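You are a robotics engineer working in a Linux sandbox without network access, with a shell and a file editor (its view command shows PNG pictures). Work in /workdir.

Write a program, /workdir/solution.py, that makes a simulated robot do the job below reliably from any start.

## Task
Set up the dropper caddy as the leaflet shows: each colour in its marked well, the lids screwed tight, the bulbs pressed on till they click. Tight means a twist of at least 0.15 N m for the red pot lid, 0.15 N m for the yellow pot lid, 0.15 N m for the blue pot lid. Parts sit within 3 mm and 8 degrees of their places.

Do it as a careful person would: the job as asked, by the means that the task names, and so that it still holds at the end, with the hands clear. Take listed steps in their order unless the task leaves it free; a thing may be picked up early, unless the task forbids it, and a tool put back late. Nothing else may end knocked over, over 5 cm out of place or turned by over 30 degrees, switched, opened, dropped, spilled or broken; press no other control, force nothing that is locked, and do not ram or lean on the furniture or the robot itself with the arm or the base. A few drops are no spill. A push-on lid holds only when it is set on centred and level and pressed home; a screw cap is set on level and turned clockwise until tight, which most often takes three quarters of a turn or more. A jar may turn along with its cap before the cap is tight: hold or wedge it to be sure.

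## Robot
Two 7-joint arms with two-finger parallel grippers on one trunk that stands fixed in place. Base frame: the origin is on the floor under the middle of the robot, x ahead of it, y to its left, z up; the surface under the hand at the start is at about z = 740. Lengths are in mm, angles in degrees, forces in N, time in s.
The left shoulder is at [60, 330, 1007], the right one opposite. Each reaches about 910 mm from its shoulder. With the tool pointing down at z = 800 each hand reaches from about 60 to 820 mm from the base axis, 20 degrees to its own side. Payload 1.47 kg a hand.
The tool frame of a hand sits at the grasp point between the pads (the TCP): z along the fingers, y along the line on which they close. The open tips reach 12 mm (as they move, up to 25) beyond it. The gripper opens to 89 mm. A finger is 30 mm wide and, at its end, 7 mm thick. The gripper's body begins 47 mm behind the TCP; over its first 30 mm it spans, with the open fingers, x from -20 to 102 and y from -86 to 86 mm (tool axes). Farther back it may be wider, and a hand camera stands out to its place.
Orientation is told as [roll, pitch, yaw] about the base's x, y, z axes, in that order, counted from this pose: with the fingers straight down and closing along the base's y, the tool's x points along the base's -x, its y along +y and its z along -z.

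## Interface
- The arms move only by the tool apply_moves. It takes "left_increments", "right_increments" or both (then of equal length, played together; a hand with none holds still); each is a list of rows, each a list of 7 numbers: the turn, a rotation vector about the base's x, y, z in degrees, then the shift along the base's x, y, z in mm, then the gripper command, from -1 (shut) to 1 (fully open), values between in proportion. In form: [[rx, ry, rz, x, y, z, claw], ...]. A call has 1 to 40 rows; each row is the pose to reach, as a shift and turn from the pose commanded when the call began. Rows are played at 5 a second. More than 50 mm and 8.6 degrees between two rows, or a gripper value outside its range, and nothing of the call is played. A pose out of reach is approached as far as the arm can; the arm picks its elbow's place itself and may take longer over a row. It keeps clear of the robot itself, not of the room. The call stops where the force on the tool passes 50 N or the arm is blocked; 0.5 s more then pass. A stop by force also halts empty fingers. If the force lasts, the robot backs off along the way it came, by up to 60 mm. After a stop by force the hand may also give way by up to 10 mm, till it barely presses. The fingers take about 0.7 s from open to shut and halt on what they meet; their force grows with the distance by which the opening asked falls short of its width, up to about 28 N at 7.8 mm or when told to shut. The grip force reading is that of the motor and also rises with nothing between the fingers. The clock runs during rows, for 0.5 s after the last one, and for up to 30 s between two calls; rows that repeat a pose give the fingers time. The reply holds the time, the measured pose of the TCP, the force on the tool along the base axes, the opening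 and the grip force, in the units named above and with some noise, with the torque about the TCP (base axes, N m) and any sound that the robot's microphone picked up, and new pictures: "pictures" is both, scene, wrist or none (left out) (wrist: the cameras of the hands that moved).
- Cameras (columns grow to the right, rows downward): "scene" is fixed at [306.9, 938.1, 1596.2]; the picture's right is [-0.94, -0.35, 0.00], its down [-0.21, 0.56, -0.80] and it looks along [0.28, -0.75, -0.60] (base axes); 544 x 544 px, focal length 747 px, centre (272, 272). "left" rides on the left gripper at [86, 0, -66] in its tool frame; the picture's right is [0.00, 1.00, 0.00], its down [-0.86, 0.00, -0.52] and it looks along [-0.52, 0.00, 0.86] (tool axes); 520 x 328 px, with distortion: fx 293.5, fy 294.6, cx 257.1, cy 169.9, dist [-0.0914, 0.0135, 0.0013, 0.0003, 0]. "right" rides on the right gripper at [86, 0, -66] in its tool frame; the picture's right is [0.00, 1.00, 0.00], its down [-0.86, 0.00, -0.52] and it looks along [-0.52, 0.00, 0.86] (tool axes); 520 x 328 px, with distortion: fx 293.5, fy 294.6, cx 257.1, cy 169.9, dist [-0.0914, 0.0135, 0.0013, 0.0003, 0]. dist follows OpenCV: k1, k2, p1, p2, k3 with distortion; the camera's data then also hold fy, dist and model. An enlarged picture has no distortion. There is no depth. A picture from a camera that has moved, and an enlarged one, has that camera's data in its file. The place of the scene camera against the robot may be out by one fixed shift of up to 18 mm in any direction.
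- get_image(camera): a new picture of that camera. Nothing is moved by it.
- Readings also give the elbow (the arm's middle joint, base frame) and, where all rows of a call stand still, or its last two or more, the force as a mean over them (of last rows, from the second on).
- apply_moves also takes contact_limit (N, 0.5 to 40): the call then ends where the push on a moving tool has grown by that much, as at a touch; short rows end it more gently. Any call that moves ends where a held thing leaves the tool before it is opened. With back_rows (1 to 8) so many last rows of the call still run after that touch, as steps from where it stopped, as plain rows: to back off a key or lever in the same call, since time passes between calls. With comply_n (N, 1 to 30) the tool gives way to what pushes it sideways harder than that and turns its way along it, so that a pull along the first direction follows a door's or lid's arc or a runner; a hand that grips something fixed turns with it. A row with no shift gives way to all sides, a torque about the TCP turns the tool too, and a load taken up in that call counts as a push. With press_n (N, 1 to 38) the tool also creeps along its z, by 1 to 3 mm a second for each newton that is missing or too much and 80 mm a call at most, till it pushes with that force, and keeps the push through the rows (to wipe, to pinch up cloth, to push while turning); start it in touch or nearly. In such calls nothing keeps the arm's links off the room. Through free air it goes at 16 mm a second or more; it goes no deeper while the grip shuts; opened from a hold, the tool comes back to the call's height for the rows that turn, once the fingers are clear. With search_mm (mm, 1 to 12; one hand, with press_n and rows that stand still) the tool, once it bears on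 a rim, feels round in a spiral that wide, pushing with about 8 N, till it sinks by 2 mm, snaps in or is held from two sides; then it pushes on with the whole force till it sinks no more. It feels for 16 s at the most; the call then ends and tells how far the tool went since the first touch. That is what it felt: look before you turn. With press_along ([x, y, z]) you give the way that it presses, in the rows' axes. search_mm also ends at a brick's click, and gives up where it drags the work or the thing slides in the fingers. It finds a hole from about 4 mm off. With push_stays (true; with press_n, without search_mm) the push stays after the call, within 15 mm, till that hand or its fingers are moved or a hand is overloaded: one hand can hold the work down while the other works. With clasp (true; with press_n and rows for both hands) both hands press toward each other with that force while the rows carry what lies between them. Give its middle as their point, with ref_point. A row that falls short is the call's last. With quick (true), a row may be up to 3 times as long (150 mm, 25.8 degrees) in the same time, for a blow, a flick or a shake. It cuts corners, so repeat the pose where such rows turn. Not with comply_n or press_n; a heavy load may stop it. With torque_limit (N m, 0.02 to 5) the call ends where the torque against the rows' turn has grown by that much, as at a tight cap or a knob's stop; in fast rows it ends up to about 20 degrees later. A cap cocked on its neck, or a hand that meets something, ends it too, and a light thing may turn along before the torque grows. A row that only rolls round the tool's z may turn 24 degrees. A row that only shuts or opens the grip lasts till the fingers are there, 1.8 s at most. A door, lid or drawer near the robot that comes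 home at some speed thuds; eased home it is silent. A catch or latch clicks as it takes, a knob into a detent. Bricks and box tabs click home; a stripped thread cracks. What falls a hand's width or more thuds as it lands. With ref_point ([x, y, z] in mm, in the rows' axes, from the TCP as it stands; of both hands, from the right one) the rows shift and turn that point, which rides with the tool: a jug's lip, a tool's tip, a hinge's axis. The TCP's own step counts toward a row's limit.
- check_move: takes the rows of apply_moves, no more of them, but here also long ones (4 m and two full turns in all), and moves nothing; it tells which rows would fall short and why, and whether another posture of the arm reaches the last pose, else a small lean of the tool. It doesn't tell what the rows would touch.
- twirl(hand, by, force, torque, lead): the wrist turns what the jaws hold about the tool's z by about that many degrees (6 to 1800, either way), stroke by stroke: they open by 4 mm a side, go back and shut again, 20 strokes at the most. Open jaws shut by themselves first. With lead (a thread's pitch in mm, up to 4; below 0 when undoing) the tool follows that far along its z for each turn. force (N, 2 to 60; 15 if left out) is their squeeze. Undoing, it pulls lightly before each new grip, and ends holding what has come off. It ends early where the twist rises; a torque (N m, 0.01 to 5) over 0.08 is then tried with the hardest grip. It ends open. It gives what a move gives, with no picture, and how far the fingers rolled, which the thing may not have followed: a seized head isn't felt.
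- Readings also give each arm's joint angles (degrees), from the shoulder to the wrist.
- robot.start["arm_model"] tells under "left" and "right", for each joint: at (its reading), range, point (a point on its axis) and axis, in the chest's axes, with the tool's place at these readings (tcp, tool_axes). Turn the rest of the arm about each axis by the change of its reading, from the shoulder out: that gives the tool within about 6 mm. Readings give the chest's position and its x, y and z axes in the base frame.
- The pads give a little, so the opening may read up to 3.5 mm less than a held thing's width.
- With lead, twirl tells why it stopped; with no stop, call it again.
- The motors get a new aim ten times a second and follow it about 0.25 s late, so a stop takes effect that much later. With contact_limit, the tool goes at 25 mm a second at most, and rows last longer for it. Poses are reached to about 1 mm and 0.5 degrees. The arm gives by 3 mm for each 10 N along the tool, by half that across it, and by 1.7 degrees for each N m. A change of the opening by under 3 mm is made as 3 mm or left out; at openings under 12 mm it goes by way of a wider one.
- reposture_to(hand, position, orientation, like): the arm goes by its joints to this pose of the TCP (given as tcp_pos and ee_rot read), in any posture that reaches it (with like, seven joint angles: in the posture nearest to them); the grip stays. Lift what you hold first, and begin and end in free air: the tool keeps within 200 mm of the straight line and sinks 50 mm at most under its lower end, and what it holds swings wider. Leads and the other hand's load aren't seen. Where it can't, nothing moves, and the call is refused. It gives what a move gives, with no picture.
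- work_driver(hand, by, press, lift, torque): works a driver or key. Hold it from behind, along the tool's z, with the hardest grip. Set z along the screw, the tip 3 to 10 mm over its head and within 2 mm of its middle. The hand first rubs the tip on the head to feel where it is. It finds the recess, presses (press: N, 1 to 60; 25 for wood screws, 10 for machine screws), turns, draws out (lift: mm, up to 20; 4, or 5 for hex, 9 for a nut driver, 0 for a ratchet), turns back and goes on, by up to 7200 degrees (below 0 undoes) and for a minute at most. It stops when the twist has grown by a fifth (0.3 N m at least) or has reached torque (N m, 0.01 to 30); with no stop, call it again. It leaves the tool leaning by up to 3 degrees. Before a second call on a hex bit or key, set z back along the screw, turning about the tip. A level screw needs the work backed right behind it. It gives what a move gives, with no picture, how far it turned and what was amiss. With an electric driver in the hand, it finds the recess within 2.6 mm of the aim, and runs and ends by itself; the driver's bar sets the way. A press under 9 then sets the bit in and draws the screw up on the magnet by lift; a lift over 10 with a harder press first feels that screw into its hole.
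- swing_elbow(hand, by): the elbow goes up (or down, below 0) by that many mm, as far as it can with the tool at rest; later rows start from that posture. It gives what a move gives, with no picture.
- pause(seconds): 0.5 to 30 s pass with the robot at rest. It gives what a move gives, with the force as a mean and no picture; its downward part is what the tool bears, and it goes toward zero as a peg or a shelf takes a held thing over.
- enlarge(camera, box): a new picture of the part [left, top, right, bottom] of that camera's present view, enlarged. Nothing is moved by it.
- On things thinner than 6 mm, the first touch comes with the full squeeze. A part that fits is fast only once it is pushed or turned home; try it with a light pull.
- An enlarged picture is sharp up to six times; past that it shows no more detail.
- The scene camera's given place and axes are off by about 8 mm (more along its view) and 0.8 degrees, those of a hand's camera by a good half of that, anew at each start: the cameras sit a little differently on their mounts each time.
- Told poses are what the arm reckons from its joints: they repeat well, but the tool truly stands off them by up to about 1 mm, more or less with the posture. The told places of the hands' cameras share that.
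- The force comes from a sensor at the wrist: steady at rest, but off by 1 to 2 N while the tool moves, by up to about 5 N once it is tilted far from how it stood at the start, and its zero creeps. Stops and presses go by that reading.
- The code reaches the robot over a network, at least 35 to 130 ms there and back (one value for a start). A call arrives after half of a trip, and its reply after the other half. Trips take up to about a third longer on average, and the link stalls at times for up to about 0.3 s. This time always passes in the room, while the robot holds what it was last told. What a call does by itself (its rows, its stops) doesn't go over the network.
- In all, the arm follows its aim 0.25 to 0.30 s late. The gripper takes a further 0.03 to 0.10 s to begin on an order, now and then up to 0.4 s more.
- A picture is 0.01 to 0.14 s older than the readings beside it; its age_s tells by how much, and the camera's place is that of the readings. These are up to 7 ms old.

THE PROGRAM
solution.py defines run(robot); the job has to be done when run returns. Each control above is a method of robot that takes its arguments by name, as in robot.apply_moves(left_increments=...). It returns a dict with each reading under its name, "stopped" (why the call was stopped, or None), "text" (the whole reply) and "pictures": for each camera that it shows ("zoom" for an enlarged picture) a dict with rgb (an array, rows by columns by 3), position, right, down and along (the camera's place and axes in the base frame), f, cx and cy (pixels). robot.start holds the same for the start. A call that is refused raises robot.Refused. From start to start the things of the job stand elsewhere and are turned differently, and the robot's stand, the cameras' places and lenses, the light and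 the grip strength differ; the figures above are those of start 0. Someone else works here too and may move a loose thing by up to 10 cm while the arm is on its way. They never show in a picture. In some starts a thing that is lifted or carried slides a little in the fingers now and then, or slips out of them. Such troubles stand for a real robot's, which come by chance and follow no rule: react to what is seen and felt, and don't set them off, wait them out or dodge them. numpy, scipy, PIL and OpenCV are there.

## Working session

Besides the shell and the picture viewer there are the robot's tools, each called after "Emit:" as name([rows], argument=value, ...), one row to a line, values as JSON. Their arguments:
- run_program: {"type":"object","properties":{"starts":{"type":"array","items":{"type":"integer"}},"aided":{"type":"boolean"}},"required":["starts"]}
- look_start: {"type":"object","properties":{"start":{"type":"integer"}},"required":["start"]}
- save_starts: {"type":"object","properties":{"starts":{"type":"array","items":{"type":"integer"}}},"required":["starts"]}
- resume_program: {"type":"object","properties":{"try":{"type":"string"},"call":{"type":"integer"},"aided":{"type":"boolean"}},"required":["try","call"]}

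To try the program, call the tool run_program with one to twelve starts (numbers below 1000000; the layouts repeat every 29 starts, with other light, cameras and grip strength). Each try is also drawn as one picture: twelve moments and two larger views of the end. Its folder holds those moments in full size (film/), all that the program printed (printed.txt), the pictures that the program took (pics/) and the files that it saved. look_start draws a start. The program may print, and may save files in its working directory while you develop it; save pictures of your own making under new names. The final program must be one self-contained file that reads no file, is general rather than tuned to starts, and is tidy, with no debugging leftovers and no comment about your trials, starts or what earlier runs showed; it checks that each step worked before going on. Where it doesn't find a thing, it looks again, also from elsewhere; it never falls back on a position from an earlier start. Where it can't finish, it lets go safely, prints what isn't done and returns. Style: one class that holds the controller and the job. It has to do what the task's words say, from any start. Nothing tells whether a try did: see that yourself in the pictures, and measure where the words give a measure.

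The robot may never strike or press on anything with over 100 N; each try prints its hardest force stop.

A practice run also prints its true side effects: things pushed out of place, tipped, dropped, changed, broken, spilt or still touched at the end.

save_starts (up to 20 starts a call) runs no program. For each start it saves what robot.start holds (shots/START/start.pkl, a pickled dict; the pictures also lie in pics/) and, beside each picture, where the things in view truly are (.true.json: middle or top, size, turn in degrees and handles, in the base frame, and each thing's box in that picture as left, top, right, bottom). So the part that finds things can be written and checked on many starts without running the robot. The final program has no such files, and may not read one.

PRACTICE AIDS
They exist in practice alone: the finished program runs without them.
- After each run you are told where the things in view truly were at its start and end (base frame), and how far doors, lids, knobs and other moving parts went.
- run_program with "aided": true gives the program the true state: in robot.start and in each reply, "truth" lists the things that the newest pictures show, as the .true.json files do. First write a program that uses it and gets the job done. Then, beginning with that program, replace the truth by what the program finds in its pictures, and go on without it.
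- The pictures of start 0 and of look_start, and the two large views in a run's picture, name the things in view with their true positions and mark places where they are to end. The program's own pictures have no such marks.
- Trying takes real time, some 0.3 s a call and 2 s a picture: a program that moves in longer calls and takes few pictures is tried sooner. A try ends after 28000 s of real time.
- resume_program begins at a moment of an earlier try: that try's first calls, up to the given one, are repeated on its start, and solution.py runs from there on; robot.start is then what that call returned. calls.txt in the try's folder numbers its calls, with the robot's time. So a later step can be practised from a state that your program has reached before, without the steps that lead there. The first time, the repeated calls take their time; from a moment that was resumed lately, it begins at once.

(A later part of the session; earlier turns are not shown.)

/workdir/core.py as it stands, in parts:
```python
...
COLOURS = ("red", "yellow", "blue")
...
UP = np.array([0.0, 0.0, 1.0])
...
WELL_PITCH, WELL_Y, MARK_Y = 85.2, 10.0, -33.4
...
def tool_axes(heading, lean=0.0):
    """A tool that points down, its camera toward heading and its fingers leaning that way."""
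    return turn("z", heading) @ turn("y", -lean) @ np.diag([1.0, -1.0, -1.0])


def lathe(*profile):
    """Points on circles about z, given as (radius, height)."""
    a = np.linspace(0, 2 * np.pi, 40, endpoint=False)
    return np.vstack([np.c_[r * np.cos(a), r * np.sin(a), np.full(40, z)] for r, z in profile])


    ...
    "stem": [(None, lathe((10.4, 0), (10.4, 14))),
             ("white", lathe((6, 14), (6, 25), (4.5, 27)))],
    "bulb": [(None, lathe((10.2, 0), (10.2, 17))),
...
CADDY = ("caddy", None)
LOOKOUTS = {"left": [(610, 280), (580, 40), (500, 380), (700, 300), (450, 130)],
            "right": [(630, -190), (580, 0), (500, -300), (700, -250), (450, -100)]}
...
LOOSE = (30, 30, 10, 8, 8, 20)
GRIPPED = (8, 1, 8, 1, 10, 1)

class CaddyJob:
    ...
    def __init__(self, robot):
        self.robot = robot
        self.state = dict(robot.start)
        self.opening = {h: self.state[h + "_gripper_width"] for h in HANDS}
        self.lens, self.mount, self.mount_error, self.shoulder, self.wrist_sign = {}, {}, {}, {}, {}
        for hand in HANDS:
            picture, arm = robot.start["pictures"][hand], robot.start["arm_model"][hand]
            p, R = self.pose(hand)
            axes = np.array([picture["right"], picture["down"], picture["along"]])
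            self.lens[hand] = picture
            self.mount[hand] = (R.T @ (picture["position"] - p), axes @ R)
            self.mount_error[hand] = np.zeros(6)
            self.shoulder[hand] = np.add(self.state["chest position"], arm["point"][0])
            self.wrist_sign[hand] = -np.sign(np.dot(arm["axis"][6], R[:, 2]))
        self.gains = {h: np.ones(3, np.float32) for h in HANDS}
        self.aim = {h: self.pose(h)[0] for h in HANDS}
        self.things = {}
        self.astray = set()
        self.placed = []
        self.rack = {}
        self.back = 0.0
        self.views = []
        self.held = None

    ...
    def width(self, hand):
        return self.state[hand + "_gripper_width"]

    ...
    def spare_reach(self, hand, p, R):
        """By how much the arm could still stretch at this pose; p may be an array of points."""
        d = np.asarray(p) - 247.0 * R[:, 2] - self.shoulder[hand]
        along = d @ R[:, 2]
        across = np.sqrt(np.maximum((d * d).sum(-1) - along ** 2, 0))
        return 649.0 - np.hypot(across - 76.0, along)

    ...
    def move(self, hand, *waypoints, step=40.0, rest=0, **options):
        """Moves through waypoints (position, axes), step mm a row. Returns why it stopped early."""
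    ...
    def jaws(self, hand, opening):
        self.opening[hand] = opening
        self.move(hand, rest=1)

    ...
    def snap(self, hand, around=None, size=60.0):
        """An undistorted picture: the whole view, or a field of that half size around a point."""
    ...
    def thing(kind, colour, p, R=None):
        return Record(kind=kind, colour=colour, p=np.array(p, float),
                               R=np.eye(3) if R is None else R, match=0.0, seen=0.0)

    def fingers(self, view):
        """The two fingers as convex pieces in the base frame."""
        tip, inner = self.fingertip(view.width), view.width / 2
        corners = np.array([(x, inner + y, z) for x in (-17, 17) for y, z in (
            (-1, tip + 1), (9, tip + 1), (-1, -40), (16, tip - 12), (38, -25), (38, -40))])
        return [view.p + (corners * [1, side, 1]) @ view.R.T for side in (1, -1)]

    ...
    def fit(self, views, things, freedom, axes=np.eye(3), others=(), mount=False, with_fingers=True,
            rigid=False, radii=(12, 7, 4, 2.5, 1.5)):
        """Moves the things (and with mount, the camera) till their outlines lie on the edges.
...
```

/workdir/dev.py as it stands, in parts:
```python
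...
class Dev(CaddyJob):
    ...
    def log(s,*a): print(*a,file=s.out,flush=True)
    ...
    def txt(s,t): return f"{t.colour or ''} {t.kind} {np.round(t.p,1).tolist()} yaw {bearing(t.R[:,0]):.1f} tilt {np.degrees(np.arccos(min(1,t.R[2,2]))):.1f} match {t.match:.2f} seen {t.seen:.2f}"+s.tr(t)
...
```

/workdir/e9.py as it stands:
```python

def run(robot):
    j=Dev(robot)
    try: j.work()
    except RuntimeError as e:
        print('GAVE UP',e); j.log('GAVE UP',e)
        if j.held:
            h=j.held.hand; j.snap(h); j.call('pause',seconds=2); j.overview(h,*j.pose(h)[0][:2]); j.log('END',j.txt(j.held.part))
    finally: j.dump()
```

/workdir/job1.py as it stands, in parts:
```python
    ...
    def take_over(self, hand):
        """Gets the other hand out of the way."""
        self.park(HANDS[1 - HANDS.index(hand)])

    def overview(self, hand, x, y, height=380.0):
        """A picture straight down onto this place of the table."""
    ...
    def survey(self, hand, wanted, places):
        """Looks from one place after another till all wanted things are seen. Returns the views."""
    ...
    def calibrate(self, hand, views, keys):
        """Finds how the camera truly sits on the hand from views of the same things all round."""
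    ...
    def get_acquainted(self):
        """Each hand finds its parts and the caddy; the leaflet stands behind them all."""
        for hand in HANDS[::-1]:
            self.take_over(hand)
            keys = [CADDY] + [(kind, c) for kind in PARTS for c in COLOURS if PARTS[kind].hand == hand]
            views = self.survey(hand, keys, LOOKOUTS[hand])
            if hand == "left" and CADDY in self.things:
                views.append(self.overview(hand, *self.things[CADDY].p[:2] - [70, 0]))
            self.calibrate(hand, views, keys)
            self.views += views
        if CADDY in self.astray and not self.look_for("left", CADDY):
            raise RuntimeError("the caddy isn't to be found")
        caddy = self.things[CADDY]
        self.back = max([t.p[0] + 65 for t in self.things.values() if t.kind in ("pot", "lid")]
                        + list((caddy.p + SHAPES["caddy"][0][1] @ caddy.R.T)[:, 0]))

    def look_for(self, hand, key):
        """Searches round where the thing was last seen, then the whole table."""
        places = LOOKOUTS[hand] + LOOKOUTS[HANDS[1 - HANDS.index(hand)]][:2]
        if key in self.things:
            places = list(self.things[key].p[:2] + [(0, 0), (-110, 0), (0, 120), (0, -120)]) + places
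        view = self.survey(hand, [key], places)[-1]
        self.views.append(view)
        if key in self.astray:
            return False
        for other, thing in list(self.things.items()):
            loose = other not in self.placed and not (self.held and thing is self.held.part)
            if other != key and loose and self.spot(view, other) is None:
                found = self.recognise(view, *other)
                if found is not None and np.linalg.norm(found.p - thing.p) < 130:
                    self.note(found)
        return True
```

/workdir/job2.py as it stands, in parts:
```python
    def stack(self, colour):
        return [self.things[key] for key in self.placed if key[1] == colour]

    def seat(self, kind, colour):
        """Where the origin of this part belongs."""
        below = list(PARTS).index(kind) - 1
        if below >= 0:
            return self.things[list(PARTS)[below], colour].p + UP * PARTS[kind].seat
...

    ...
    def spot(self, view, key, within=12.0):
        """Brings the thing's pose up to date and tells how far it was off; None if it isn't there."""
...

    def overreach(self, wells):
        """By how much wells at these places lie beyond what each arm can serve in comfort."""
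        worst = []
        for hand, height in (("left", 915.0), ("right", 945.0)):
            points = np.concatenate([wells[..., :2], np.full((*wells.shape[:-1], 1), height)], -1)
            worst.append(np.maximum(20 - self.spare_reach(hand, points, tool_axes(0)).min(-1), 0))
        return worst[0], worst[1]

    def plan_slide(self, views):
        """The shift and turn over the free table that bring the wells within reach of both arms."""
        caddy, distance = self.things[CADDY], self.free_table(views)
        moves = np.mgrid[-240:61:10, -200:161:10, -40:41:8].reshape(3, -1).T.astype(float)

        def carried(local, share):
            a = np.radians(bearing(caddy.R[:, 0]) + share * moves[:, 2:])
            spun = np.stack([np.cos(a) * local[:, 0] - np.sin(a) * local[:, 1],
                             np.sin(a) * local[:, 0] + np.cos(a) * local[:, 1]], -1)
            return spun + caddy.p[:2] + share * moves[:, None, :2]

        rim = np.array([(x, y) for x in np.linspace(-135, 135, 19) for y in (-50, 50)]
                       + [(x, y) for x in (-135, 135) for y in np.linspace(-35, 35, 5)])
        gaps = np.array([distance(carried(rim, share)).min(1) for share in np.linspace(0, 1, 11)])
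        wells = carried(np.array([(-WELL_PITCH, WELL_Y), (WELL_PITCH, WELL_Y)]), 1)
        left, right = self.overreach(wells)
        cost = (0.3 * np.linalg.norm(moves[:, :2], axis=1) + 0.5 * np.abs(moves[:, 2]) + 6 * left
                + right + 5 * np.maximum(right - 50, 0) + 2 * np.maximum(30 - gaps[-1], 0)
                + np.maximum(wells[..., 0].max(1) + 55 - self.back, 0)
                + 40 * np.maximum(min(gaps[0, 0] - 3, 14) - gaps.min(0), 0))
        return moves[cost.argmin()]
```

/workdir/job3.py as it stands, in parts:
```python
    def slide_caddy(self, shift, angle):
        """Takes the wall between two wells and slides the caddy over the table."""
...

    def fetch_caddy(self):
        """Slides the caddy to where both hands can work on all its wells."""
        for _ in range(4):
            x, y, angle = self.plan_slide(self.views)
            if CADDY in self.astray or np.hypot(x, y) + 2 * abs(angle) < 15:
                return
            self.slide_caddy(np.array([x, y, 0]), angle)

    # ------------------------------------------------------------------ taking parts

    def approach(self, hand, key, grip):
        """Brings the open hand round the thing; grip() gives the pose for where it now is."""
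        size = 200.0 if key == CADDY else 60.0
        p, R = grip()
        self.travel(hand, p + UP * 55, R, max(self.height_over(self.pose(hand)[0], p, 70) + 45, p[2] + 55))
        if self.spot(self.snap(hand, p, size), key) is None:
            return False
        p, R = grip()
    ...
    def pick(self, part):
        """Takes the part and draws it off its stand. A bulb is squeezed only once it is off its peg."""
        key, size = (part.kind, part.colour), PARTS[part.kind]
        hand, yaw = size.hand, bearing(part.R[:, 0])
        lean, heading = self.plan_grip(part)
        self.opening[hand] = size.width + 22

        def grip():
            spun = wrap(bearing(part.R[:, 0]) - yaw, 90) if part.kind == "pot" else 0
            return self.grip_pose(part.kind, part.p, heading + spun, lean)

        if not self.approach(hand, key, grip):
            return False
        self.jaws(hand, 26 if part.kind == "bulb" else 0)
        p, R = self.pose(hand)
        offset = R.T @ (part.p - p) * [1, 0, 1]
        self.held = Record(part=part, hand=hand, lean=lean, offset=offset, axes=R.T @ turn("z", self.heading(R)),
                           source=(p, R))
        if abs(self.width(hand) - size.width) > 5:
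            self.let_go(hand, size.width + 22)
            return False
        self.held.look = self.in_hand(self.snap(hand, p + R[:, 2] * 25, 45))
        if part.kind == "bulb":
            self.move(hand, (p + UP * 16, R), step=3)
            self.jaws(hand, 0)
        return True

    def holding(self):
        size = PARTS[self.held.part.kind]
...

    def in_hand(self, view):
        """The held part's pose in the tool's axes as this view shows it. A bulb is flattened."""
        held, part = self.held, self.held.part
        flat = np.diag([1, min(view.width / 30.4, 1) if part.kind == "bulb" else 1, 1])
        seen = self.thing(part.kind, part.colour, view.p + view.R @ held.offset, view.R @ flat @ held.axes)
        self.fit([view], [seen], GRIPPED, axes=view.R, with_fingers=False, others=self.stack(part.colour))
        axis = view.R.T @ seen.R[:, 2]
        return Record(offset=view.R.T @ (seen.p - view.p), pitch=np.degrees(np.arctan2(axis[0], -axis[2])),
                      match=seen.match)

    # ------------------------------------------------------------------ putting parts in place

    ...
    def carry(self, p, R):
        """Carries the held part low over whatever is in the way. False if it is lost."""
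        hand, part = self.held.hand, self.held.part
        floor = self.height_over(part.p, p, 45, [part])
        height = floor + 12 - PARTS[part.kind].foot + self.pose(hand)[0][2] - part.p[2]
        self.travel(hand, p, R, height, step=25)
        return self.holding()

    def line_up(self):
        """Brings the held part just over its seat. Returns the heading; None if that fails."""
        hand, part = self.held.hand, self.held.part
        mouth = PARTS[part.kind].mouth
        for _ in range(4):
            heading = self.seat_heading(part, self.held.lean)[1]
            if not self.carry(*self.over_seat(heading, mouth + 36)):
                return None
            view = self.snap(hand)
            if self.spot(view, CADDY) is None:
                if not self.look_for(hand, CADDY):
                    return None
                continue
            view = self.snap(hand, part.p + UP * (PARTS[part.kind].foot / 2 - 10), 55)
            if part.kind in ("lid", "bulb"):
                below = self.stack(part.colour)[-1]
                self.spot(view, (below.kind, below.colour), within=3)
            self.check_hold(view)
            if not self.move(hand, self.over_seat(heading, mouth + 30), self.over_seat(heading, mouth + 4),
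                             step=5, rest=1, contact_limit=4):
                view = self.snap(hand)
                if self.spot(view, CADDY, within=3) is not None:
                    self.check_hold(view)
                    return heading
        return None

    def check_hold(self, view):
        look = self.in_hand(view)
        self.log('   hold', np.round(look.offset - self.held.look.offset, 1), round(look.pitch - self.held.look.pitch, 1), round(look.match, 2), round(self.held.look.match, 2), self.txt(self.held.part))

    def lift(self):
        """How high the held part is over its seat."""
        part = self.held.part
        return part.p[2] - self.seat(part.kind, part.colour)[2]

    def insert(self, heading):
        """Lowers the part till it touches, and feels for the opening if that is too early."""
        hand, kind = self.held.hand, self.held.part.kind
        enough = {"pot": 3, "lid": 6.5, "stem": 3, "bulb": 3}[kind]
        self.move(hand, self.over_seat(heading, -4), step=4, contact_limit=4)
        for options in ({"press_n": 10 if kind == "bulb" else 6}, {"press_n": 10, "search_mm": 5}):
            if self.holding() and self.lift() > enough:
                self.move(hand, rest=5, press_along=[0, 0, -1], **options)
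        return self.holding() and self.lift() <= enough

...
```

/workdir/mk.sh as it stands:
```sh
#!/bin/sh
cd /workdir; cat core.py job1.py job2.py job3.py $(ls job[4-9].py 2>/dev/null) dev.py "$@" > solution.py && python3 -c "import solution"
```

```bash
cd /workdir
python3 - <<'E'
s=open('core.py').read()
s=s.replace('lathe((6, 14), (6, 25), (4.5, 27))','lathe((4.7, 14), (5.3, 23), (4.5, 27))')
s=s.replace('GRIPPED = (8, 1, 8, 1, 10, 1)','SLIDING = (0.01, 0.01, 10, 0.01, 0.01, 0.01)')
s=s.replace("        self.views = []\n","")
open('core.py','w').write(s)
s=open('job1.py').read()
s=s.replace('''            views = self.survey(hand, keys, LOOKOUTS[hand])
            if hand == "left" and CADDY in self.things:
                views.append(self.overview(hand, *self.things[CADDY].p[:2] - [70, 0]))
            self.calibrate(hand, views, keys)
            self.views += views
''','''            self.calibrate(hand, self.survey(hand, keys, LOOKOUTS[hand]), keys)
''').replace("        self.views.append(view)\n","")
open('job1.py','w').write(s)
s=open('job2.py').read()
a=s.index('    def overreach'); b=s.index('    def plan_slide')
s=s[:a]+'''    def strain(self, wells):
        """How ill wells at these places suit the arms. The left must stay upright, the right may lean."""
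        left, right = (
            np.maximum(20 - self.spare_reach(hand, np.insert(wells, 2, height, -1), tool_axes(0)).min(-1), 0)
            for hand, height in (("left", 915.0), ("right", 945.0)))
        return (6 * left + right + 5 * np.maximum(right - 50, 0)
                + np.maximum(wells[..., 0].max(-1) + 55 - self.back, 0))

'''+s[b:]
a=s.index('        wells = carried(')
s=s[:a]+'''        wells = carried(np.array([(-WELL_PITCH, WELL_Y), (WELL_PITCH, WELL_Y)]), 1)
        cost = (0.3 * np.linalg.norm(moves[:, :2], axis=1) + 0.5 * np.abs(moves[:, 2]) + self.strain(wells)
                + 2 * np.maximum(30 - gaps[-1], 0) + 40 * np.maximum(min(gaps[0, 0] - 3, 14) - gaps.min(0), 0))
        return moves[cost.argmin()]
'''
open('job2.py','w').write(s)
s=open('job3.py').read()
a=s.index('    def fetch_caddy'); b=s.index('    # ------------------------------------------------------------------ taking parts')
s=s[:a]+'''    def fetch_caddy(self):
        """Slides the caddy to where both hands can work on all its wells, unless it stands so."""
        for _ in range(3):
            if CADDY in self.astray or self.strain(np.array([self.seat("pot", c)[:2] for c in COLOURS])) < 45:
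                return
            self.take_over("left")
            middle = self.things[CADDY].p[:2]
            views = [self.overview("left", *middle + way) for way in ((-190, 0), (-40, 0))]
            if self.spot(views[-1], CADDY) is None:
                self.look_for("left", CADDY)
                continue
            x, y, angle = self.plan_slide(views)
            if np.hypot(x, y) + 2 * abs(angle) < 15:
                return
            self.slide_caddy(np.array([x, y, 0]), angle)

'''+s[b:]
s=s.replace('26 if part.kind == "bulb" else 0','22 if part.kind == "bulb" else 0').replace('abs(self.width(hand) - size.width) > 5:','not -7 < self.width(hand) - size.width < 4:')
s=s.replace('''        self.held.look = self.in_hand(self.snap(hand, p + R[:, 2] * 25, 45))
        if part.kind == "bulb":
            self.move(hand, (p + UP * 16, R), step=3)
            self.jaws(hand, 0)
''','''        if part.kind == "bulb":
            for _ in range(3):
                if not self.move(hand, (p + UP * 16, R), step=3):
                    break
            self.jaws(hand, 0)
''')
a=s.index('    def in_hand'); b=s.index('    # ------------------------------------------------------------------ putting parts')
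s=s[:a]+'''    def check_hold(self, view):
        """Measures how far the held part has slid down between the fingers. A bulb is flattened."""
        held, part = self.held, self.held.part
        flat = np.diag([1, min(view.width / 30.4, 1) if part.kind == "bulb" else 1, 1])
        seen = self.thing(part.kind, part.colour, part.p, view.R @ flat @ held.axes)
        self.fit([view], [seen], SLIDING, others=self.stack(part.colour), with_fingers=False,
                 radii=(8, 5, 3, 2, 1.5))
        self.log('   hold', round((seen.p - part.p)[2], 1), round(seen.match, 2), self.txt(part))
        if seen.match > 0.35 and seen.p[2] < part.p[2] - 1.5:
            held.offset = held.offset + view.R.T @ (seen.p - part.p)

'''+s[b:]
a=s.index('    def check_hold(self, view):\n        look'); b=s.index('    def lift(')
s=s[:a]+s[b:]
s=s.replace('''                view = self.snap(hand)
                if self.spot(view, CADDY, within=3) is not None:
                    self.check_hold(view)
                    return heading
''','''                if self.spot(self.snap(hand), CADDY, within=3) is not None:
                    return heading
''').replace('height = floor + 12 -','height = floor + 15 -')
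s=s.replace('{"pot": 3, "lid": 6.5, "stem": 3, "bulb": 3}','{"pot": 10, "lid": 8, "stem": 15, "bulb": 6}')
open('job3.py','w').write(s)
E
./mk.sh e9.py
```

```text
(no output)
```

Emit:
run_program(starts=[2,5,6,7,8,9,10,11], aided=true)

```text
start 2: the program ran to its end; ended at 382 s after 204 calls; force stops 0; side effects: none; picture: runs/016_start2/film.png
truly, at the start (base frame, mm): dropper caddy base middle [608.0, 89.0, 756.0], turned 176.0 degrees; red dye pot middle [553.0, 344.0, 779.0], turned -101.0 degrees; red dropper stem middle [665.0, -239.0, 796.0], turned -88.0 degrees; yellow dye pot middle [640.0, 321.0, 779.0], turned -111.0 degrees; yellow dropper stem middle [663.0, -177.0, 796.0], turned -88.0 degrees; blue dye pot middle [466.0, 368.0, 779.0], turned -102.0 degrees; blue dropper stem middle [661.0, -115.0, 796.0], turned -88.0 degrees; red pot lid middle [616.0, 236.0, 756.0], turned -105.0 degrees; red dropper bulb middle [487.0, -183.0, 769.0], turned -88.0 degrees; yellow pot lid middle [443.0, 283.0, 756.0], turned -105.0 degrees; yellow dropper bulb middle [551.0, -136.0, 769.0], turned -88.0 degrees; blue pot lid middle [530.0, 259.0, 756.0], turned -105.0 degrees; blue dropper bulb middle [554.0, -226.0, 769.0], turned -88.0 degrees; pot tray middle [541.0, 303.0, 750.0], turned -105.0 degrees; dropper tray middle [577.0, -180.0, 777.0], turned -88.0 degrees; yellow dough bead middle [518.0, -363.0, 762.0], turned -82.0 degrees
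truly, at the end (base frame, mm): dropper caddy base middle [538.0, 60.0, 756.0], turned 173.0 degrees; red dye pot middle [621.0, 39.0, 786.0], turned -98.0 degrees; red dropper stem middle [665.0, -239.0, 796.0], turned -88.0 degrees; yellow dye pot middle [537.0, 50.0, 786.0], turned -98.0 degrees; yellow dropper stem middle [663.0, -177.0, 796.0], turned -88.0 degrees; blue dye pot middle [453.0, 60.0, 786.0], turned -98.0 degrees; blue dropper stem middle [661.0, -115.0, 796.0], turned -88.0 degrees; red pot lid middle [621.0, 39.0, 818.0], turned 53.0 degrees; red dropper bulb middle [487.0, -183.0, 769.0], turned -88.0 degrees; yellow pot lid middle [537.0, 50.0, 818.0], turned 46.0 degrees; yellow dropper bulb middle [551.0, -136.0, 769.0], turned -88.0 degrees; blue pot lid middle [453.0, 60.0, 818.0], turned 45.0 degrees; blue dropper bulb middle [554.0, -226.0, 769.0], turned -88.0 degrees; dropper tray middle [577.0, -180.0, 777.0], turned -88.0 degrees; red dough bead middle [665.0, -361.0, 762.0], turned 90.0 degrees; green dough bead middle [740.0, -364.0, 762.0], turned -35.0 degrees
checkpoint pot 31
checkpoint lid 73
checkpoint stem 184
GAVE UP failed

start 5: the program ran to its end; ended at 524 s after 293 calls; force stops 0; side effects: none; picture: runs/016_start5/film.png
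truly, at the start (base frame, mm): dropper caddy base middle [655.0, -62.0, 756.0], turned 29.0 degrees; red dye pot middle [599.0, 247.0, 779.0], turned -84.0 degrees; red dropper stem middle [635.0, -383.0, 796.0], turned -95.0 degrees; yellow dye pot middle [689.0, 250.0, 779.0], turned -94.0 degrees; yellow dropper stem middle [641.0, -321.0, 796.0], turned -95.0 degrees; blue dye pot middle [509.0, 243.0, 779.0], turned -85.0 degrees; blue dropper stem middle [647.0, -259.0, 796.0], turned -95.0 degrees; red pot lid middle [692.0, 162.0, 756.0], turned -88.0 degrees; red dropper bulb middle [466.0, -304.0, 769.0], turned -95.0 degrees; yellow pot lid middle [513.0, 155.0, 756.0], turned -88.0 degrees; yellow dropper bulb middle [535.0, -266.0, 769.0], turned -95.0 degrees; blue pot lid middle [603.0, 159.0, 756.0], turned -88.0 degrees; blue dropper bulb middle [526.0, -355.0, 769.0], turned -95.0 degrees; dropper tray middle [556.0, -313.0, 777.0], turned -95.0 degrees; yellow dough bead middle [568.0, -513.0, 762.0], turned -82.0 degrees; green dough bead middle [642.0, -515.0, 762.0], turned -176.0 degrees
truly, at the end (base frame, mm): dropper caddy base middle [575.0, -61.0, 756.0], turned 28.0 degrees; red dye pot middle [496.0, -93.0, 786.0], turned -151.0 degrees; yellow dye pot middle [571.0, -53.0, 786.0], turned -62.0 degrees; yellow dropper stem middle [572.0, -53.0, 809.0], turned -27.0 degrees; blue dye pot middle [646.0, -12.0, 786.0], turned -62.0 degrees; blue dropper stem middle [646.0, -12.0, 809.0], turned -28.0 degrees; red pot lid middle [496.0, -93.0, 818.0], turned 62.0 degrees; red dropper bulb middle [496.0, -93.0, 867.0], turned -72.0 degrees; yellow pot lid middle [571.0, -53.0, 818.0], turned 76.0 degrees; yellow dropper bulb middle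 [572.0, -53.0, 867.0], turned -74.0 degrees; blue pot lid middle [646.0, -12.0, 818.0], turned 48.0 degrees; blue dropper bulb middle [646.0, -12.0, 867.0], turned -64.0 degrees; pot tray middle [601.0, 204.0, 750.0], turned -88.0 degrees; dropper caddy leaflet middle [929.0, -51.0, 873.0], turned -87.0 degrees; dropper tray middle [555.0, -313.0, 777.0], turned -95.0 degrees
checkpoint pot 35
checkpoint lid 78
checkpoint stem 180
checkpoint bulb 223

start 6: the program ran to its end; ended at 401 s after 206 calls; force stops 0; side effects: none; picture: runs/016_start6/film.png
truly, at the start (base frame, mm): dropper caddy base middle [627.0, -46.0, 756.0], turned 7.0 degrees; red dye pot middle [672.0, 297.0, 779.0], turned -93.0 degrees; red dropper stem middle [736.0, -342.0, 796.0], turned -92.0 degrees; yellow dye pot middle [761.0, 286.0, 779.0], turned -103.0 degrees; yellow dropper stem middle [738.0, -280.0, 796.0], turned -92.0 degrees; blue dye pot middle [583.0, 307.0, 779.0], turned -94.0 degrees; blue dropper stem middle [740.0, -218.0, 796.0], turned -92.0 degrees; red pot lid middle [751.0, 198.0, 756.0], turned -97.0 degrees; red dropper bulb middle [562.0, -274.0, 769.0], turned -92.0 degrees; yellow pot lid middle [572.0, 220.0, 756.0], turned -97.0 degrees; yellow dropper bulb middle [629.0, -231.0, 769.0], turned -92.0 degrees; blue pot lid middle [661.0, 209.0, 756.0], turned -97.0 degrees; blue dropper bulb middle [626.0, -321.0, 769.0], turned -92.0 degrees; pot tray middle [667.0, 254.0, 750.0], turned -97.0 degrees; yellow dough bead middle [569.0, -463.0, 762.0], turned -82.0 degrees; dropper tray middle [652.0, -277.0, 777.0], turned -92.0 degrees
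truly, at the end (base frame, mm): dropper caddy base middle [568.0, -36.0, 756.0], turned 7.0 degrees; red dye pot middle [482.0, -36.0, 786.0], turned -175.0 degrees; red dropper stem middle [736.0, -342.0, 796.0], turned -92.0 degrees; yellow dye pot middle [567.0, -26.0, 786.0], turned -85.0 degrees; yellow dropper stem middle [738.0, -280.0, 796.0], turned -92.0 degrees; blue dye pot middle [651.0, -16.0, 786.0], turned -85.0 degrees; blue dropper stem middle [740.0, -218.0, 796.0], turned -92.0 degrees; red pot lid middle [482.0, -36.0, 818.0], turned 53.0 degrees; red dropper bulb middle [562.0, -274.0, 769.0], turned -92.0 degrees; yellow pot lid middle [567.0, -26.0, 818.0], turned 58.0 degrees; yellow dropper bulb middle [629.0, -231.0, 769.0], turned -92.0 degrees; blue pot lid middle [651.0, -16.0, 818.0], turned 62.0 degrees; blue dropper bulb middle [626.0, -321.0, 769.0], turned -92.0 degrees; dropper tray middle [652.0, -277.0, 777.0], turned -92.0 degrees; red dough bead middle [715.0, -461.0, 762.0], turned 90.0 degrees; green dough bead middle [790.0, -463.0, 762.0], turned -35.0 degrees
checkpoint pot 33
checkpoint lid 75
checkpoint stem 186
GAVE UP failed

start 7: the program ran to its end; ended at 366 s after 184 calls; force stops 0; side effects: none; picture: runs/016_start7/film.png
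truly, at the start (base frame, mm): dropper caddy base middle [609.0, -23.0, 756.0], turned 43.0 degrees; red dye pot middle [656.0, 314.0, 779.0], turned -87.0 degrees; red dropper stem middle [764.0, -337.0, 796.0], turned -90.0 degrees; yellow dye pot middle [746.0, 312.0, 779.0], turned -97.0 degrees; yellow dropper stem middle [764.0, -275.0, 796.0], turned -90.0 degrees; blue dye pot middle [566.0, 315.0, 779.0], turned -88.0 degrees; blue dropper stem middle [764.0, -213.0, 796.0], turned -90.0 degrees; red pot lid middle [745.0, 224.0, 756.0], turned -91.0 degrees; red dropper bulb middle [588.0, -275.0, 769.0], turned -90.0 degrees; yellow pot lid middle [565.0, 227.0, 756.0], turned -91.0 degrees; yellow dropper bulb middle [653.0, -230.0, 769.0], turned -90.0 degrees; blue pot lid middle [655.0, 226.0, 756.0], turned -91.0 degrees; blue dropper bulb middle [653.0, -320.0, 769.0], turned -90.0 degrees; pot tray middle [655.0, 271.0, 750.0], turned -91.0 degrees; blue dough bead middle [565.0, -546.0, 762.0], turned -129.0 degrees; yellow dough bead middle [569.0, -463.0, 762.0], turned -82.0 degrees
truly, at the end (base frame, mm): dropper caddy base middle [610.0, -23.0, 756.0], turned 43.0 degrees; red dye pot middle [541.0, -74.0, 786.0], turned -139.0 degrees; red dropper stem middle [764.0, -337.0, 796.0], turned -90.0 degrees; yellow dye pot middle [603.0, -16.0, 786.0], turned -49.0 degrees; yellow dropper stem middle [764.0, -275.0, 796.0], turned -90.0 degrees; blue dye pot middle [665.0, 42.0, 786.0], turned -49.0 degrees; blue dropper stem middle [764.0, -213.0, 796.0], turned -90.0 degrees; red pot lid middle [541.0, -74.0, 818.0], turned 101.0 degrees; red dropper bulb middle [588.0, -275.0, 769.0], turned -90.0 degrees; yellow pot lid middle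 [603.0, -16.0, 818.0], turned 70.0 degrees; yellow dropper bulb middle [653.0, -230.0, 769.0], turned -90.0 degrees; blue pot lid middle [665.0, 42.0, 818.0], turned 73.0 degrees; blue dropper bulb middle [653.0, -320.0, 769.0], turned -90.0 degrees; dropper tray middle [678.0, -275.0, 777.0], turned -90.0 degrees; green dough bead middle [790.0, -463.0, 762.0], turned -35.0 degrees; red dough bead middle [715.0, -461.0, 762.0], turned 90.0 degrees
checkpoint pot 18
checkpoint lid 64
checkpoint stem 167
GAVE UP failed

start 8: the program ran to its end; ended at 434 s after 229 calls; force stops 0; side effects: none; picture: runs/016_start8/film.png
truly, at the start (base frame, mm): dropper caddy base middle [588.0, 138.0, 756.0], turned 3.0 degrees; red dye pot middle [668.0, 377.0, 779.0], turned -91.0 degrees; red dropper stem middle [677.0, -177.0, 796.0], turned -85.0 degrees; yellow dye pot middle [758.0, 369.0, 779.0], turned -101.0 degrees; yellow dropper stem middle [673.0, -115.0, 796.0], turned -85.0 degrees; blue dye pot middle [579.0, 385.0, 779.0], turned -92.0 degrees; blue dropper stem middle [668.0, -53.0, 796.0], turned -85.0 degrees; red pot lid middle [750.0, 281.0, 756.0], turned -95.0 degrees; red dropper bulb middle [497.0, -129.0, 769.0], turned -85.0 degrees; yellow pot lid middle [571.0, 297.0, 756.0], turned -95.0 degrees; yellow dropper bulb middle [558.0, -79.0, 769.0], turned -85.0 degrees; blue pot lid middle [660.0, 289.0, 756.0], turned -95.0 degrees; blue dropper bulb middle [565.0, -169.0, 769.0], turned -85.0 degrees; pot tray middle [665.0, 334.0, 750.0], turned -95.0 degrees; dropper tray middle [587.0, -122.0, 777.0], turned -85.0 degrees; yellow dough bead middle [568.0, -313.0, 762.0], turned -82.0 degrees
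truly, at the end (base frame, mm): dropper caddy base middle [542.0, 53.0, 756.0], turned -8.0 degrees; red dye pot middle [459.0, 75.0, 786.0], turned -99.0 degrees; red dropper stem middle [460.0, 74.0, 809.0], turned -55.0 degrees; yellow dye pot middle [543.0, 63.0, 786.0], turned -98.0 degrees; yellow dropper stem middle [543.0, 62.0, 809.0], turned -65.0 degrees; blue dye pot middle [627.0, 51.0, 786.0], turned -100.0 degrees; blue dropper stem middle [668.0, -54.0, 796.0], turned -86.0 degrees; red pot lid middle [459.0, 75.0, 818.0], turned 25.0 degrees; red dropper bulb middle [497.0, -130.0, 769.0], turned -86.0 degrees; yellow pot lid middle [543.0, 63.0, 818.0], turned 59.0 degrees; yellow dropper bulb middle [558.0, -80.0, 769.0], turned -86.0 degrees; blue pot lid middle [627.0, 51.0, 818.0], turned 60.0 degrees; blue dropper bulb middle [565.0, -169.0, 769.0], turned -86.0 degrees; dropper tray middle [587.0, -123.0, 777.0], turned -86.0 degrees; red dough bead middle [715.0, -311.0, 762.0], turned 90.0 degrees; green dough bead middle [642.0, -315.0, 762.0], turned -176.0 degrees
checkpoint pot 31
checkpoint lid 75
checkpoint stem 181
GAVE UP failed

start 9: the program ran to its end; ended at 413 s after 217 calls; force stops 0; side effects: none; picture: runs/016_start9/film.png
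truly, at the start (base frame, mm): dropper caddy base middle [568.0, 51.0, 756.0], turned 56.0 degrees; red dye pot middle [628.0, 348.0, 779.0], turned -86.0 degrees; red dropper stem middle [702.0, -285.0, 796.0], turned -86.0 degrees; yellow dye pot middle [718.0, 348.0, 779.0], turned -96.0 degrees; yellow dropper stem middle [698.0, -223.0, 796.0], turned -86.0 degrees; blue dye pot middle [538.0, 348.0, 779.0], turned -87.0 degrees; blue dropper stem middle [694.0, -161.0, 796.0], turned -86.0 degrees; red pot lid middle [718.0, 260.0, 756.0], turned -90.0 degrees; red dropper bulb middle [522.0, -235.0, 769.0], turned -86.0 degrees; yellow pot lid middle [538.0, 260.0, 756.0], turned -90.0 degrees; yellow dropper bulb middle [584.0, -186.0, 769.0], turned -86.0 degrees; blue pot lid middle [628.0, 260.0, 756.0], turned -90.0 degrees; blue dropper bulb middle [590.0, -276.0, 769.0], turned -86.0 degrees; pot tray middle [628.0, 305.0, 750.0], turned -90.0 degrees; blue dough bead middle [514.0, -496.0, 762.0], turned -129.0 degrees; yellow dough bead middle [519.0, -413.0, 762.0], turned -82.0 degrees
truly, at the end (base frame, mm): dropper caddy base middle [569.0, 51.0, 756.0], turned 55.0 degrees; red dye pot middle [512.0, -13.0, 786.0], turned -127.0 degrees; red dropper stem middle [512.0, -13.0, 809.0], turned -55.0 degrees; yellow dye pot middle [561.0, 56.0, 786.0], turned -36.0 degrees; yellow dropper stem middle [561.0, 56.0, 809.0], turned -58.0 degrees; blue dye pot middle [609.0, 126.0, 786.0], turned -37.0 degrees; blue dropper stem middle [694.0, -161.0, 796.0], turned -86.0 degrees; red pot lid middle [512.0, -13.0, 818.0], turned 101.0 degrees; red dropper bulb middle [522.0, -235.0, 769.0], turned -86.0 degrees; yellow pot lid middle [561.0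, 56.0, 818.0], turned 70.0 degrees; yellow dropper bulb middle [584.0, -186.0, 769.0], turned -86.0 degrees; blue pot lid middle [609.0, 126.0, 818.0], turned 75.0 degrees; dropper tray middle [612.0, -229.0, 777.0], turned -86.0 degrees; red dough bead middle [665.0, -411.0, 762.0], turned 90.0 degrees; dropper caddy leaflet middle [892.0, 40.0, 873.0], turned -90.0 degrees; green dough bead middle [740.0, -413.0, 762.0], turned -35.0 degrees
checkpoint pot 18
checkpoint lid 63
checkpoint stem 169
GAVE UP failed

start 10: the program ran to its end; ended at 523 s after 287 calls; force stops 0; side effects: none; picture: runs/016_start10/film.png
truly, at the start (base frame, mm): dropper caddy base middle [605.0, 95.0, 756.0], turned 160.0 degrees; red dye pot middle [691.0, 411.0, 779.0], turned -90.0 degrees; red dropper stem middle [701.0, -235.0, 796.0], turned -88.0 degrees; yellow dye pot middle [781.0, 404.0, 779.0], turned -100.0 degrees; yellow dropper stem middle [699.0, -173.0, 796.0], turned -88.0 degrees; blue dye pot middle [602.0, 417.0, 779.0], turned -91.0 degrees; blue dropper stem middle [697.0, -111.0, 796.0], turned -88.0 degrees; red pot lid middle [775.0, 316.0, 756.0], turned -94.0 degrees; red dropper bulb middle [523.0, -179.0, 769.0], turned -88.0 degrees; yellow pot lid middle [595.0, 329.0, 756.0], turned -94.0 degrees; yellow dropper bulb middle [587.0, -132.0, 769.0], turned -88.0 degrees; blue pot lid middle [685.0, 323.0, 756.0], turned -94.0 degrees; blue dropper bulb middle [589.0, -222.0, 769.0], turned -88.0 degrees; dropper tray middle [613.0, -176.0, 777.0], turned -88.0 degrees; yellow dough bead middle [619.0, -363.0, 762.0], turned -82.0 degrees
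truly, at the end (base frame, mm): dropper caddy base middle [566.0, 56.0, 756.0], turned 160.0 degrees; red dye pot middle [643.0, 18.0, 786.0], turned -110.0 degrees; red dropper stem middle [644.0, 18.0, 809.0], turned -65.0 degrees; yellow dye pot middle [563.0, 46.0, 786.0], turned -110.0 degrees; yellow dropper stem middle [564.0, 47.0, 809.0], turned -64.0 degrees; blue dye pot middle [483.0, 75.0, 786.0], turned -110.0 degrees; blue dropper stem middle [484.0, 76.0, 809.0], turned -63.0 degrees; red pot lid middle [643.0, 18.0, 818.0], turned 58.0 degrees; red dropper bulb middle [644.0, 18.0, 867.0], turned -73.0 degrees; yellow pot lid middle [563.0, 46.0, 818.0], turned 56.0 degrees; yellow dropper bulb middle [564.0, 47.0, 867.0], turned -72.0 degrees; blue pot lid middle [483.0, 75.0, 818.0], turned 55.0 degrees; blue dropper bulb middle [484.0, 76.0, 867.0], turned -57.0 degrees; blue dough bead middle [614.0, -446.0, 762.0], turned -129.0 degrees; yellow dough bead middle [619.0, -363.0, 762.0], turned -82.0 degrees; blue dough bead middle [693.0, -448.0, 762.0], turned 12.0 degrees
checkpoint pot 31
checkpoint lid 74
checkpoint stem 183
checkpoint bulb 233

start 11: the program ran to its end; ended at 527 s after 286 calls; force stops 0; side effects: none; picture: runs/016_start11/film.png
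truly, at the start (base frame, mm): dropper caddy base middle [597.0, -53.0, 756.0], turned -179.0 degrees; red dye pot middle [563.0, 193.0, 779.0], turned -95.0 degrees; red dropper stem middle [671.0, -341.0, 796.0], turned -98.0 degrees; yellow dye pot middle [652.0, 180.0, 779.0], turned -105.0 degrees; yellow dropper stem middle [679.0, -279.0, 796.0], turned -98.0 degrees; blue dye pot middle [474.0, 207.0, 779.0], turned -96.0 degrees; blue dropper stem middle [687.0, -218.0, 796.0], turned -98.0 degrees; red pot lid middle [639.0, 93.0, 756.0], turned -99.0 degrees; red dropper bulb middle [504.0, -256.0, 769.0], turned -98.0 degrees; yellow pot lid middle [461.0, 120.0, 756.0], turned -99.0 degrees; yellow dropper bulb middle [575.0, -220.0, 769.0], turned -98.0 degrees; blue pot lid middle [550.0, 106.0, 756.0], turned -99.0 degrees; blue dropper bulb middle [563.0, -309.0, 769.0], turned -98.0 degrees; pot tray middle [557.0, 151.0, 750.0], turned -99.0 degrees; dropper tray middle [594.0, -268.0, 777.0], turned -98.0 degrees; yellow dough bead middle [519.0, -513.0, 762.0], turned -82.0 degrees
truly, at the end (base frame, mm): dropper caddy base middle [534.0, -44.0, 756.0], turned -176.0 degrees; red dye pot middle [619.0, -49.0, 786.0], turned -86.0 degrees; red dropper stem middle [620.0, -48.0, 809.0], turned -130.0 degrees; yellow dye pot middle [534.0, -54.0, 786.0], turned -86.0 degrees; yellow dropper stem middle [535.0, -54.0, 809.0], turned -117.0 degrees; blue dye pot middle [450.0, -59.0, 786.0], turned -87.0 degrees; blue dropper stem middle [450.0, -59.0, 809.0], turned -103.0 degrees; red pot lid middle [619.0, -49.0, 818.0], turned 72.0 degrees; red dropper bulb middle [620.0, -48.0, 867.0], turned -77.0 degrees; yellow pot lid middle [534.0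, -54.0, 818.0], turned 73.0 degrees; yellow dropper bulb middle [535.0, -54.0, 867.0], turned -79.0 degrees; blue pot lid middle [450.0, -59.0, 818.0], turned 66.0 degrees; blue dropper bulb middle [450.0, -59.0, 867.0], turned -66.0 degrees; bead tray middle [628.0, -555.0, 750.0], turned -90.0 degrees; red dough bead middle [665.0, -511.0, 762.0], turned 90.0 degrees; dropper tray middle [594.0, -268.0, 777.0], turned -98.0 degrees
checkpoint pot 33
checkpoint lid 83
checkpoint stem 187
checkpoint bulb 230
```

```bash
cd /workdir && cat > st.py <<'E'
import sys,re,glob,numpy as np
for run in sorted(glob.glob(f'runs/{sys.argv[1]}_*'),key=lambda r:int(r.split('start')[1])):
    L=open(run+'/trace.txt').read().split('\n'); out=[]
    for l in L:
        m=re.match(r'\s+hold (\S+) (\S+) (\w+) (\w+) \[(.*?)\].*?(?:true \[(.*?)\] z\[(.*?),.*tilt (\d+))?$',l)
        if m:
            e=''
            if m[6]:
                p=np.array(eval(m[5])); t=np.array(eval(m[6])); z=float(m[7])+(66 if m[4]=='stem' else 0); d=np.linalg.norm(t-p[:2])
                if d>1.8 or abs(z-p[2])>1.5 or int(m[8])>1: e=f'true(xy{d:.1f},z{z-p[2]:.1f},tilt{m[8]})'
            if e or abs(float(m[1]))>1.5 or float(m[2])<.4: out.append(f'{m[3][0]}{m[4]} hold {m[1]} m{m[2]} {e}')
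        if l.startswith('DONE') and (' False' in l or 'None' in l): out.append(l[:60])
        if l.startswith(('GAVE','END','NOTE','Traceback')): out.append(re.sub('match.*true','true',l)[:170])
        if re.search('left the tool|thud|crack|search_mm|blocked|50 N|reach',l): out.append(l.split(' r=')[0]+' '+l.split('j7=')[1][5:95])
    print(run[5:],sum(l.startswith('DONE') for l in L),'done;',' ; '.join(out))
E
python3 st.py 016
```

```text
016_start2 6 done; ypot hold 1.8 m0.84  ; rlid hold 0.2 m0.82 true(xy2.3,z0.4,tilt0) ; ylid hold 0.8 m0.83 true(xy2.1,z0.0,tilt0) ; GAVE UP failed
016_start5 12 done; DONE ('stem', 'red') True None ; ystem hold -1.7 m0.62 true(xy1.8,z-2.4,tilt0) ; DONE ('stem', 'yellow') True None ; DONE ('stem', 'blue') True None ; ybulb hold -1.6 m0.66  ; #283 apply r t=511.6 p=[642.3, -20.5, 953.8]  right hand out of reach, approached as far as the arm can: row 21 (row 21: joint 1 at its ; #293 apply r t=523.5 p=[645.1, -15.1, 936.5]  right hand out of reach, approached as far as the arm can: row 1 (row 1: joint 1 at its e
016_start6 6 done; ypot hold 1.8 m0.7  ; GAVE UP failed
016_start7 6 done; #31 apply l t=68.0 p=[540.9, -72.8, 804.4] {'press_along': [0, 0, -1], 'press_n': 10, 'search_mm': 5} the left tool went since the fi ; ypot hold 1.7 m0.7  ; #61 apply l t=113.2 p=[664.0, 42.2, 804.6] {'press_along': [0, 0, -1], 'press_n': 10, 'search_mm': 5} the left tool went since the fi ; rlid hold 0.4 m0.81 true(xy1.8,z0.5,tilt0) ; GAVE UP failed
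016_start8 8 done; #157 apply l t=299.5 p=[630.0, 48.9, 839.2] {'press_along': [0, 0, -1], 'press_n': 10, 'search_mm': 5} the left tool went since the fi ; DONE ('stem', 'red') True None ; GAVE UP failed
016_start9 8 done; DONE ('stem', 'red') True None ; ystem hold 0.6 m0.71 true(xy1.8,z0.6,tilt0) ; DONE ('stem', 'yellow') True None ; GAVE UP failed
016_start10 12 done; ypot hold 1.7 m0.69  ; DONE ('stem', 'red') True None ; DONE ('stem', 'blue') True None ; ybulb hold -2.0 m0.61 
016_start11 12 done; #46 apply l t=100.7 p=[618.9, -48.9, 804.7] {'press_along': [0, 0, -1], 'press_n': 10, 'search_mm': 5} the left tool went since the fi ; DONE ('pot', 'red') True None ; bpot hold -7.2 m0.62 true(xy0.8,z-5.6,tilt0) ; DONE ('stem', 'red') True None ; ystem hold 0.6 m0.74 true(xy1.8,z-0.2,tilt1) ; DONE ('stem', 'blue') True None ; bbulb hold -2.9 m0.68 
```

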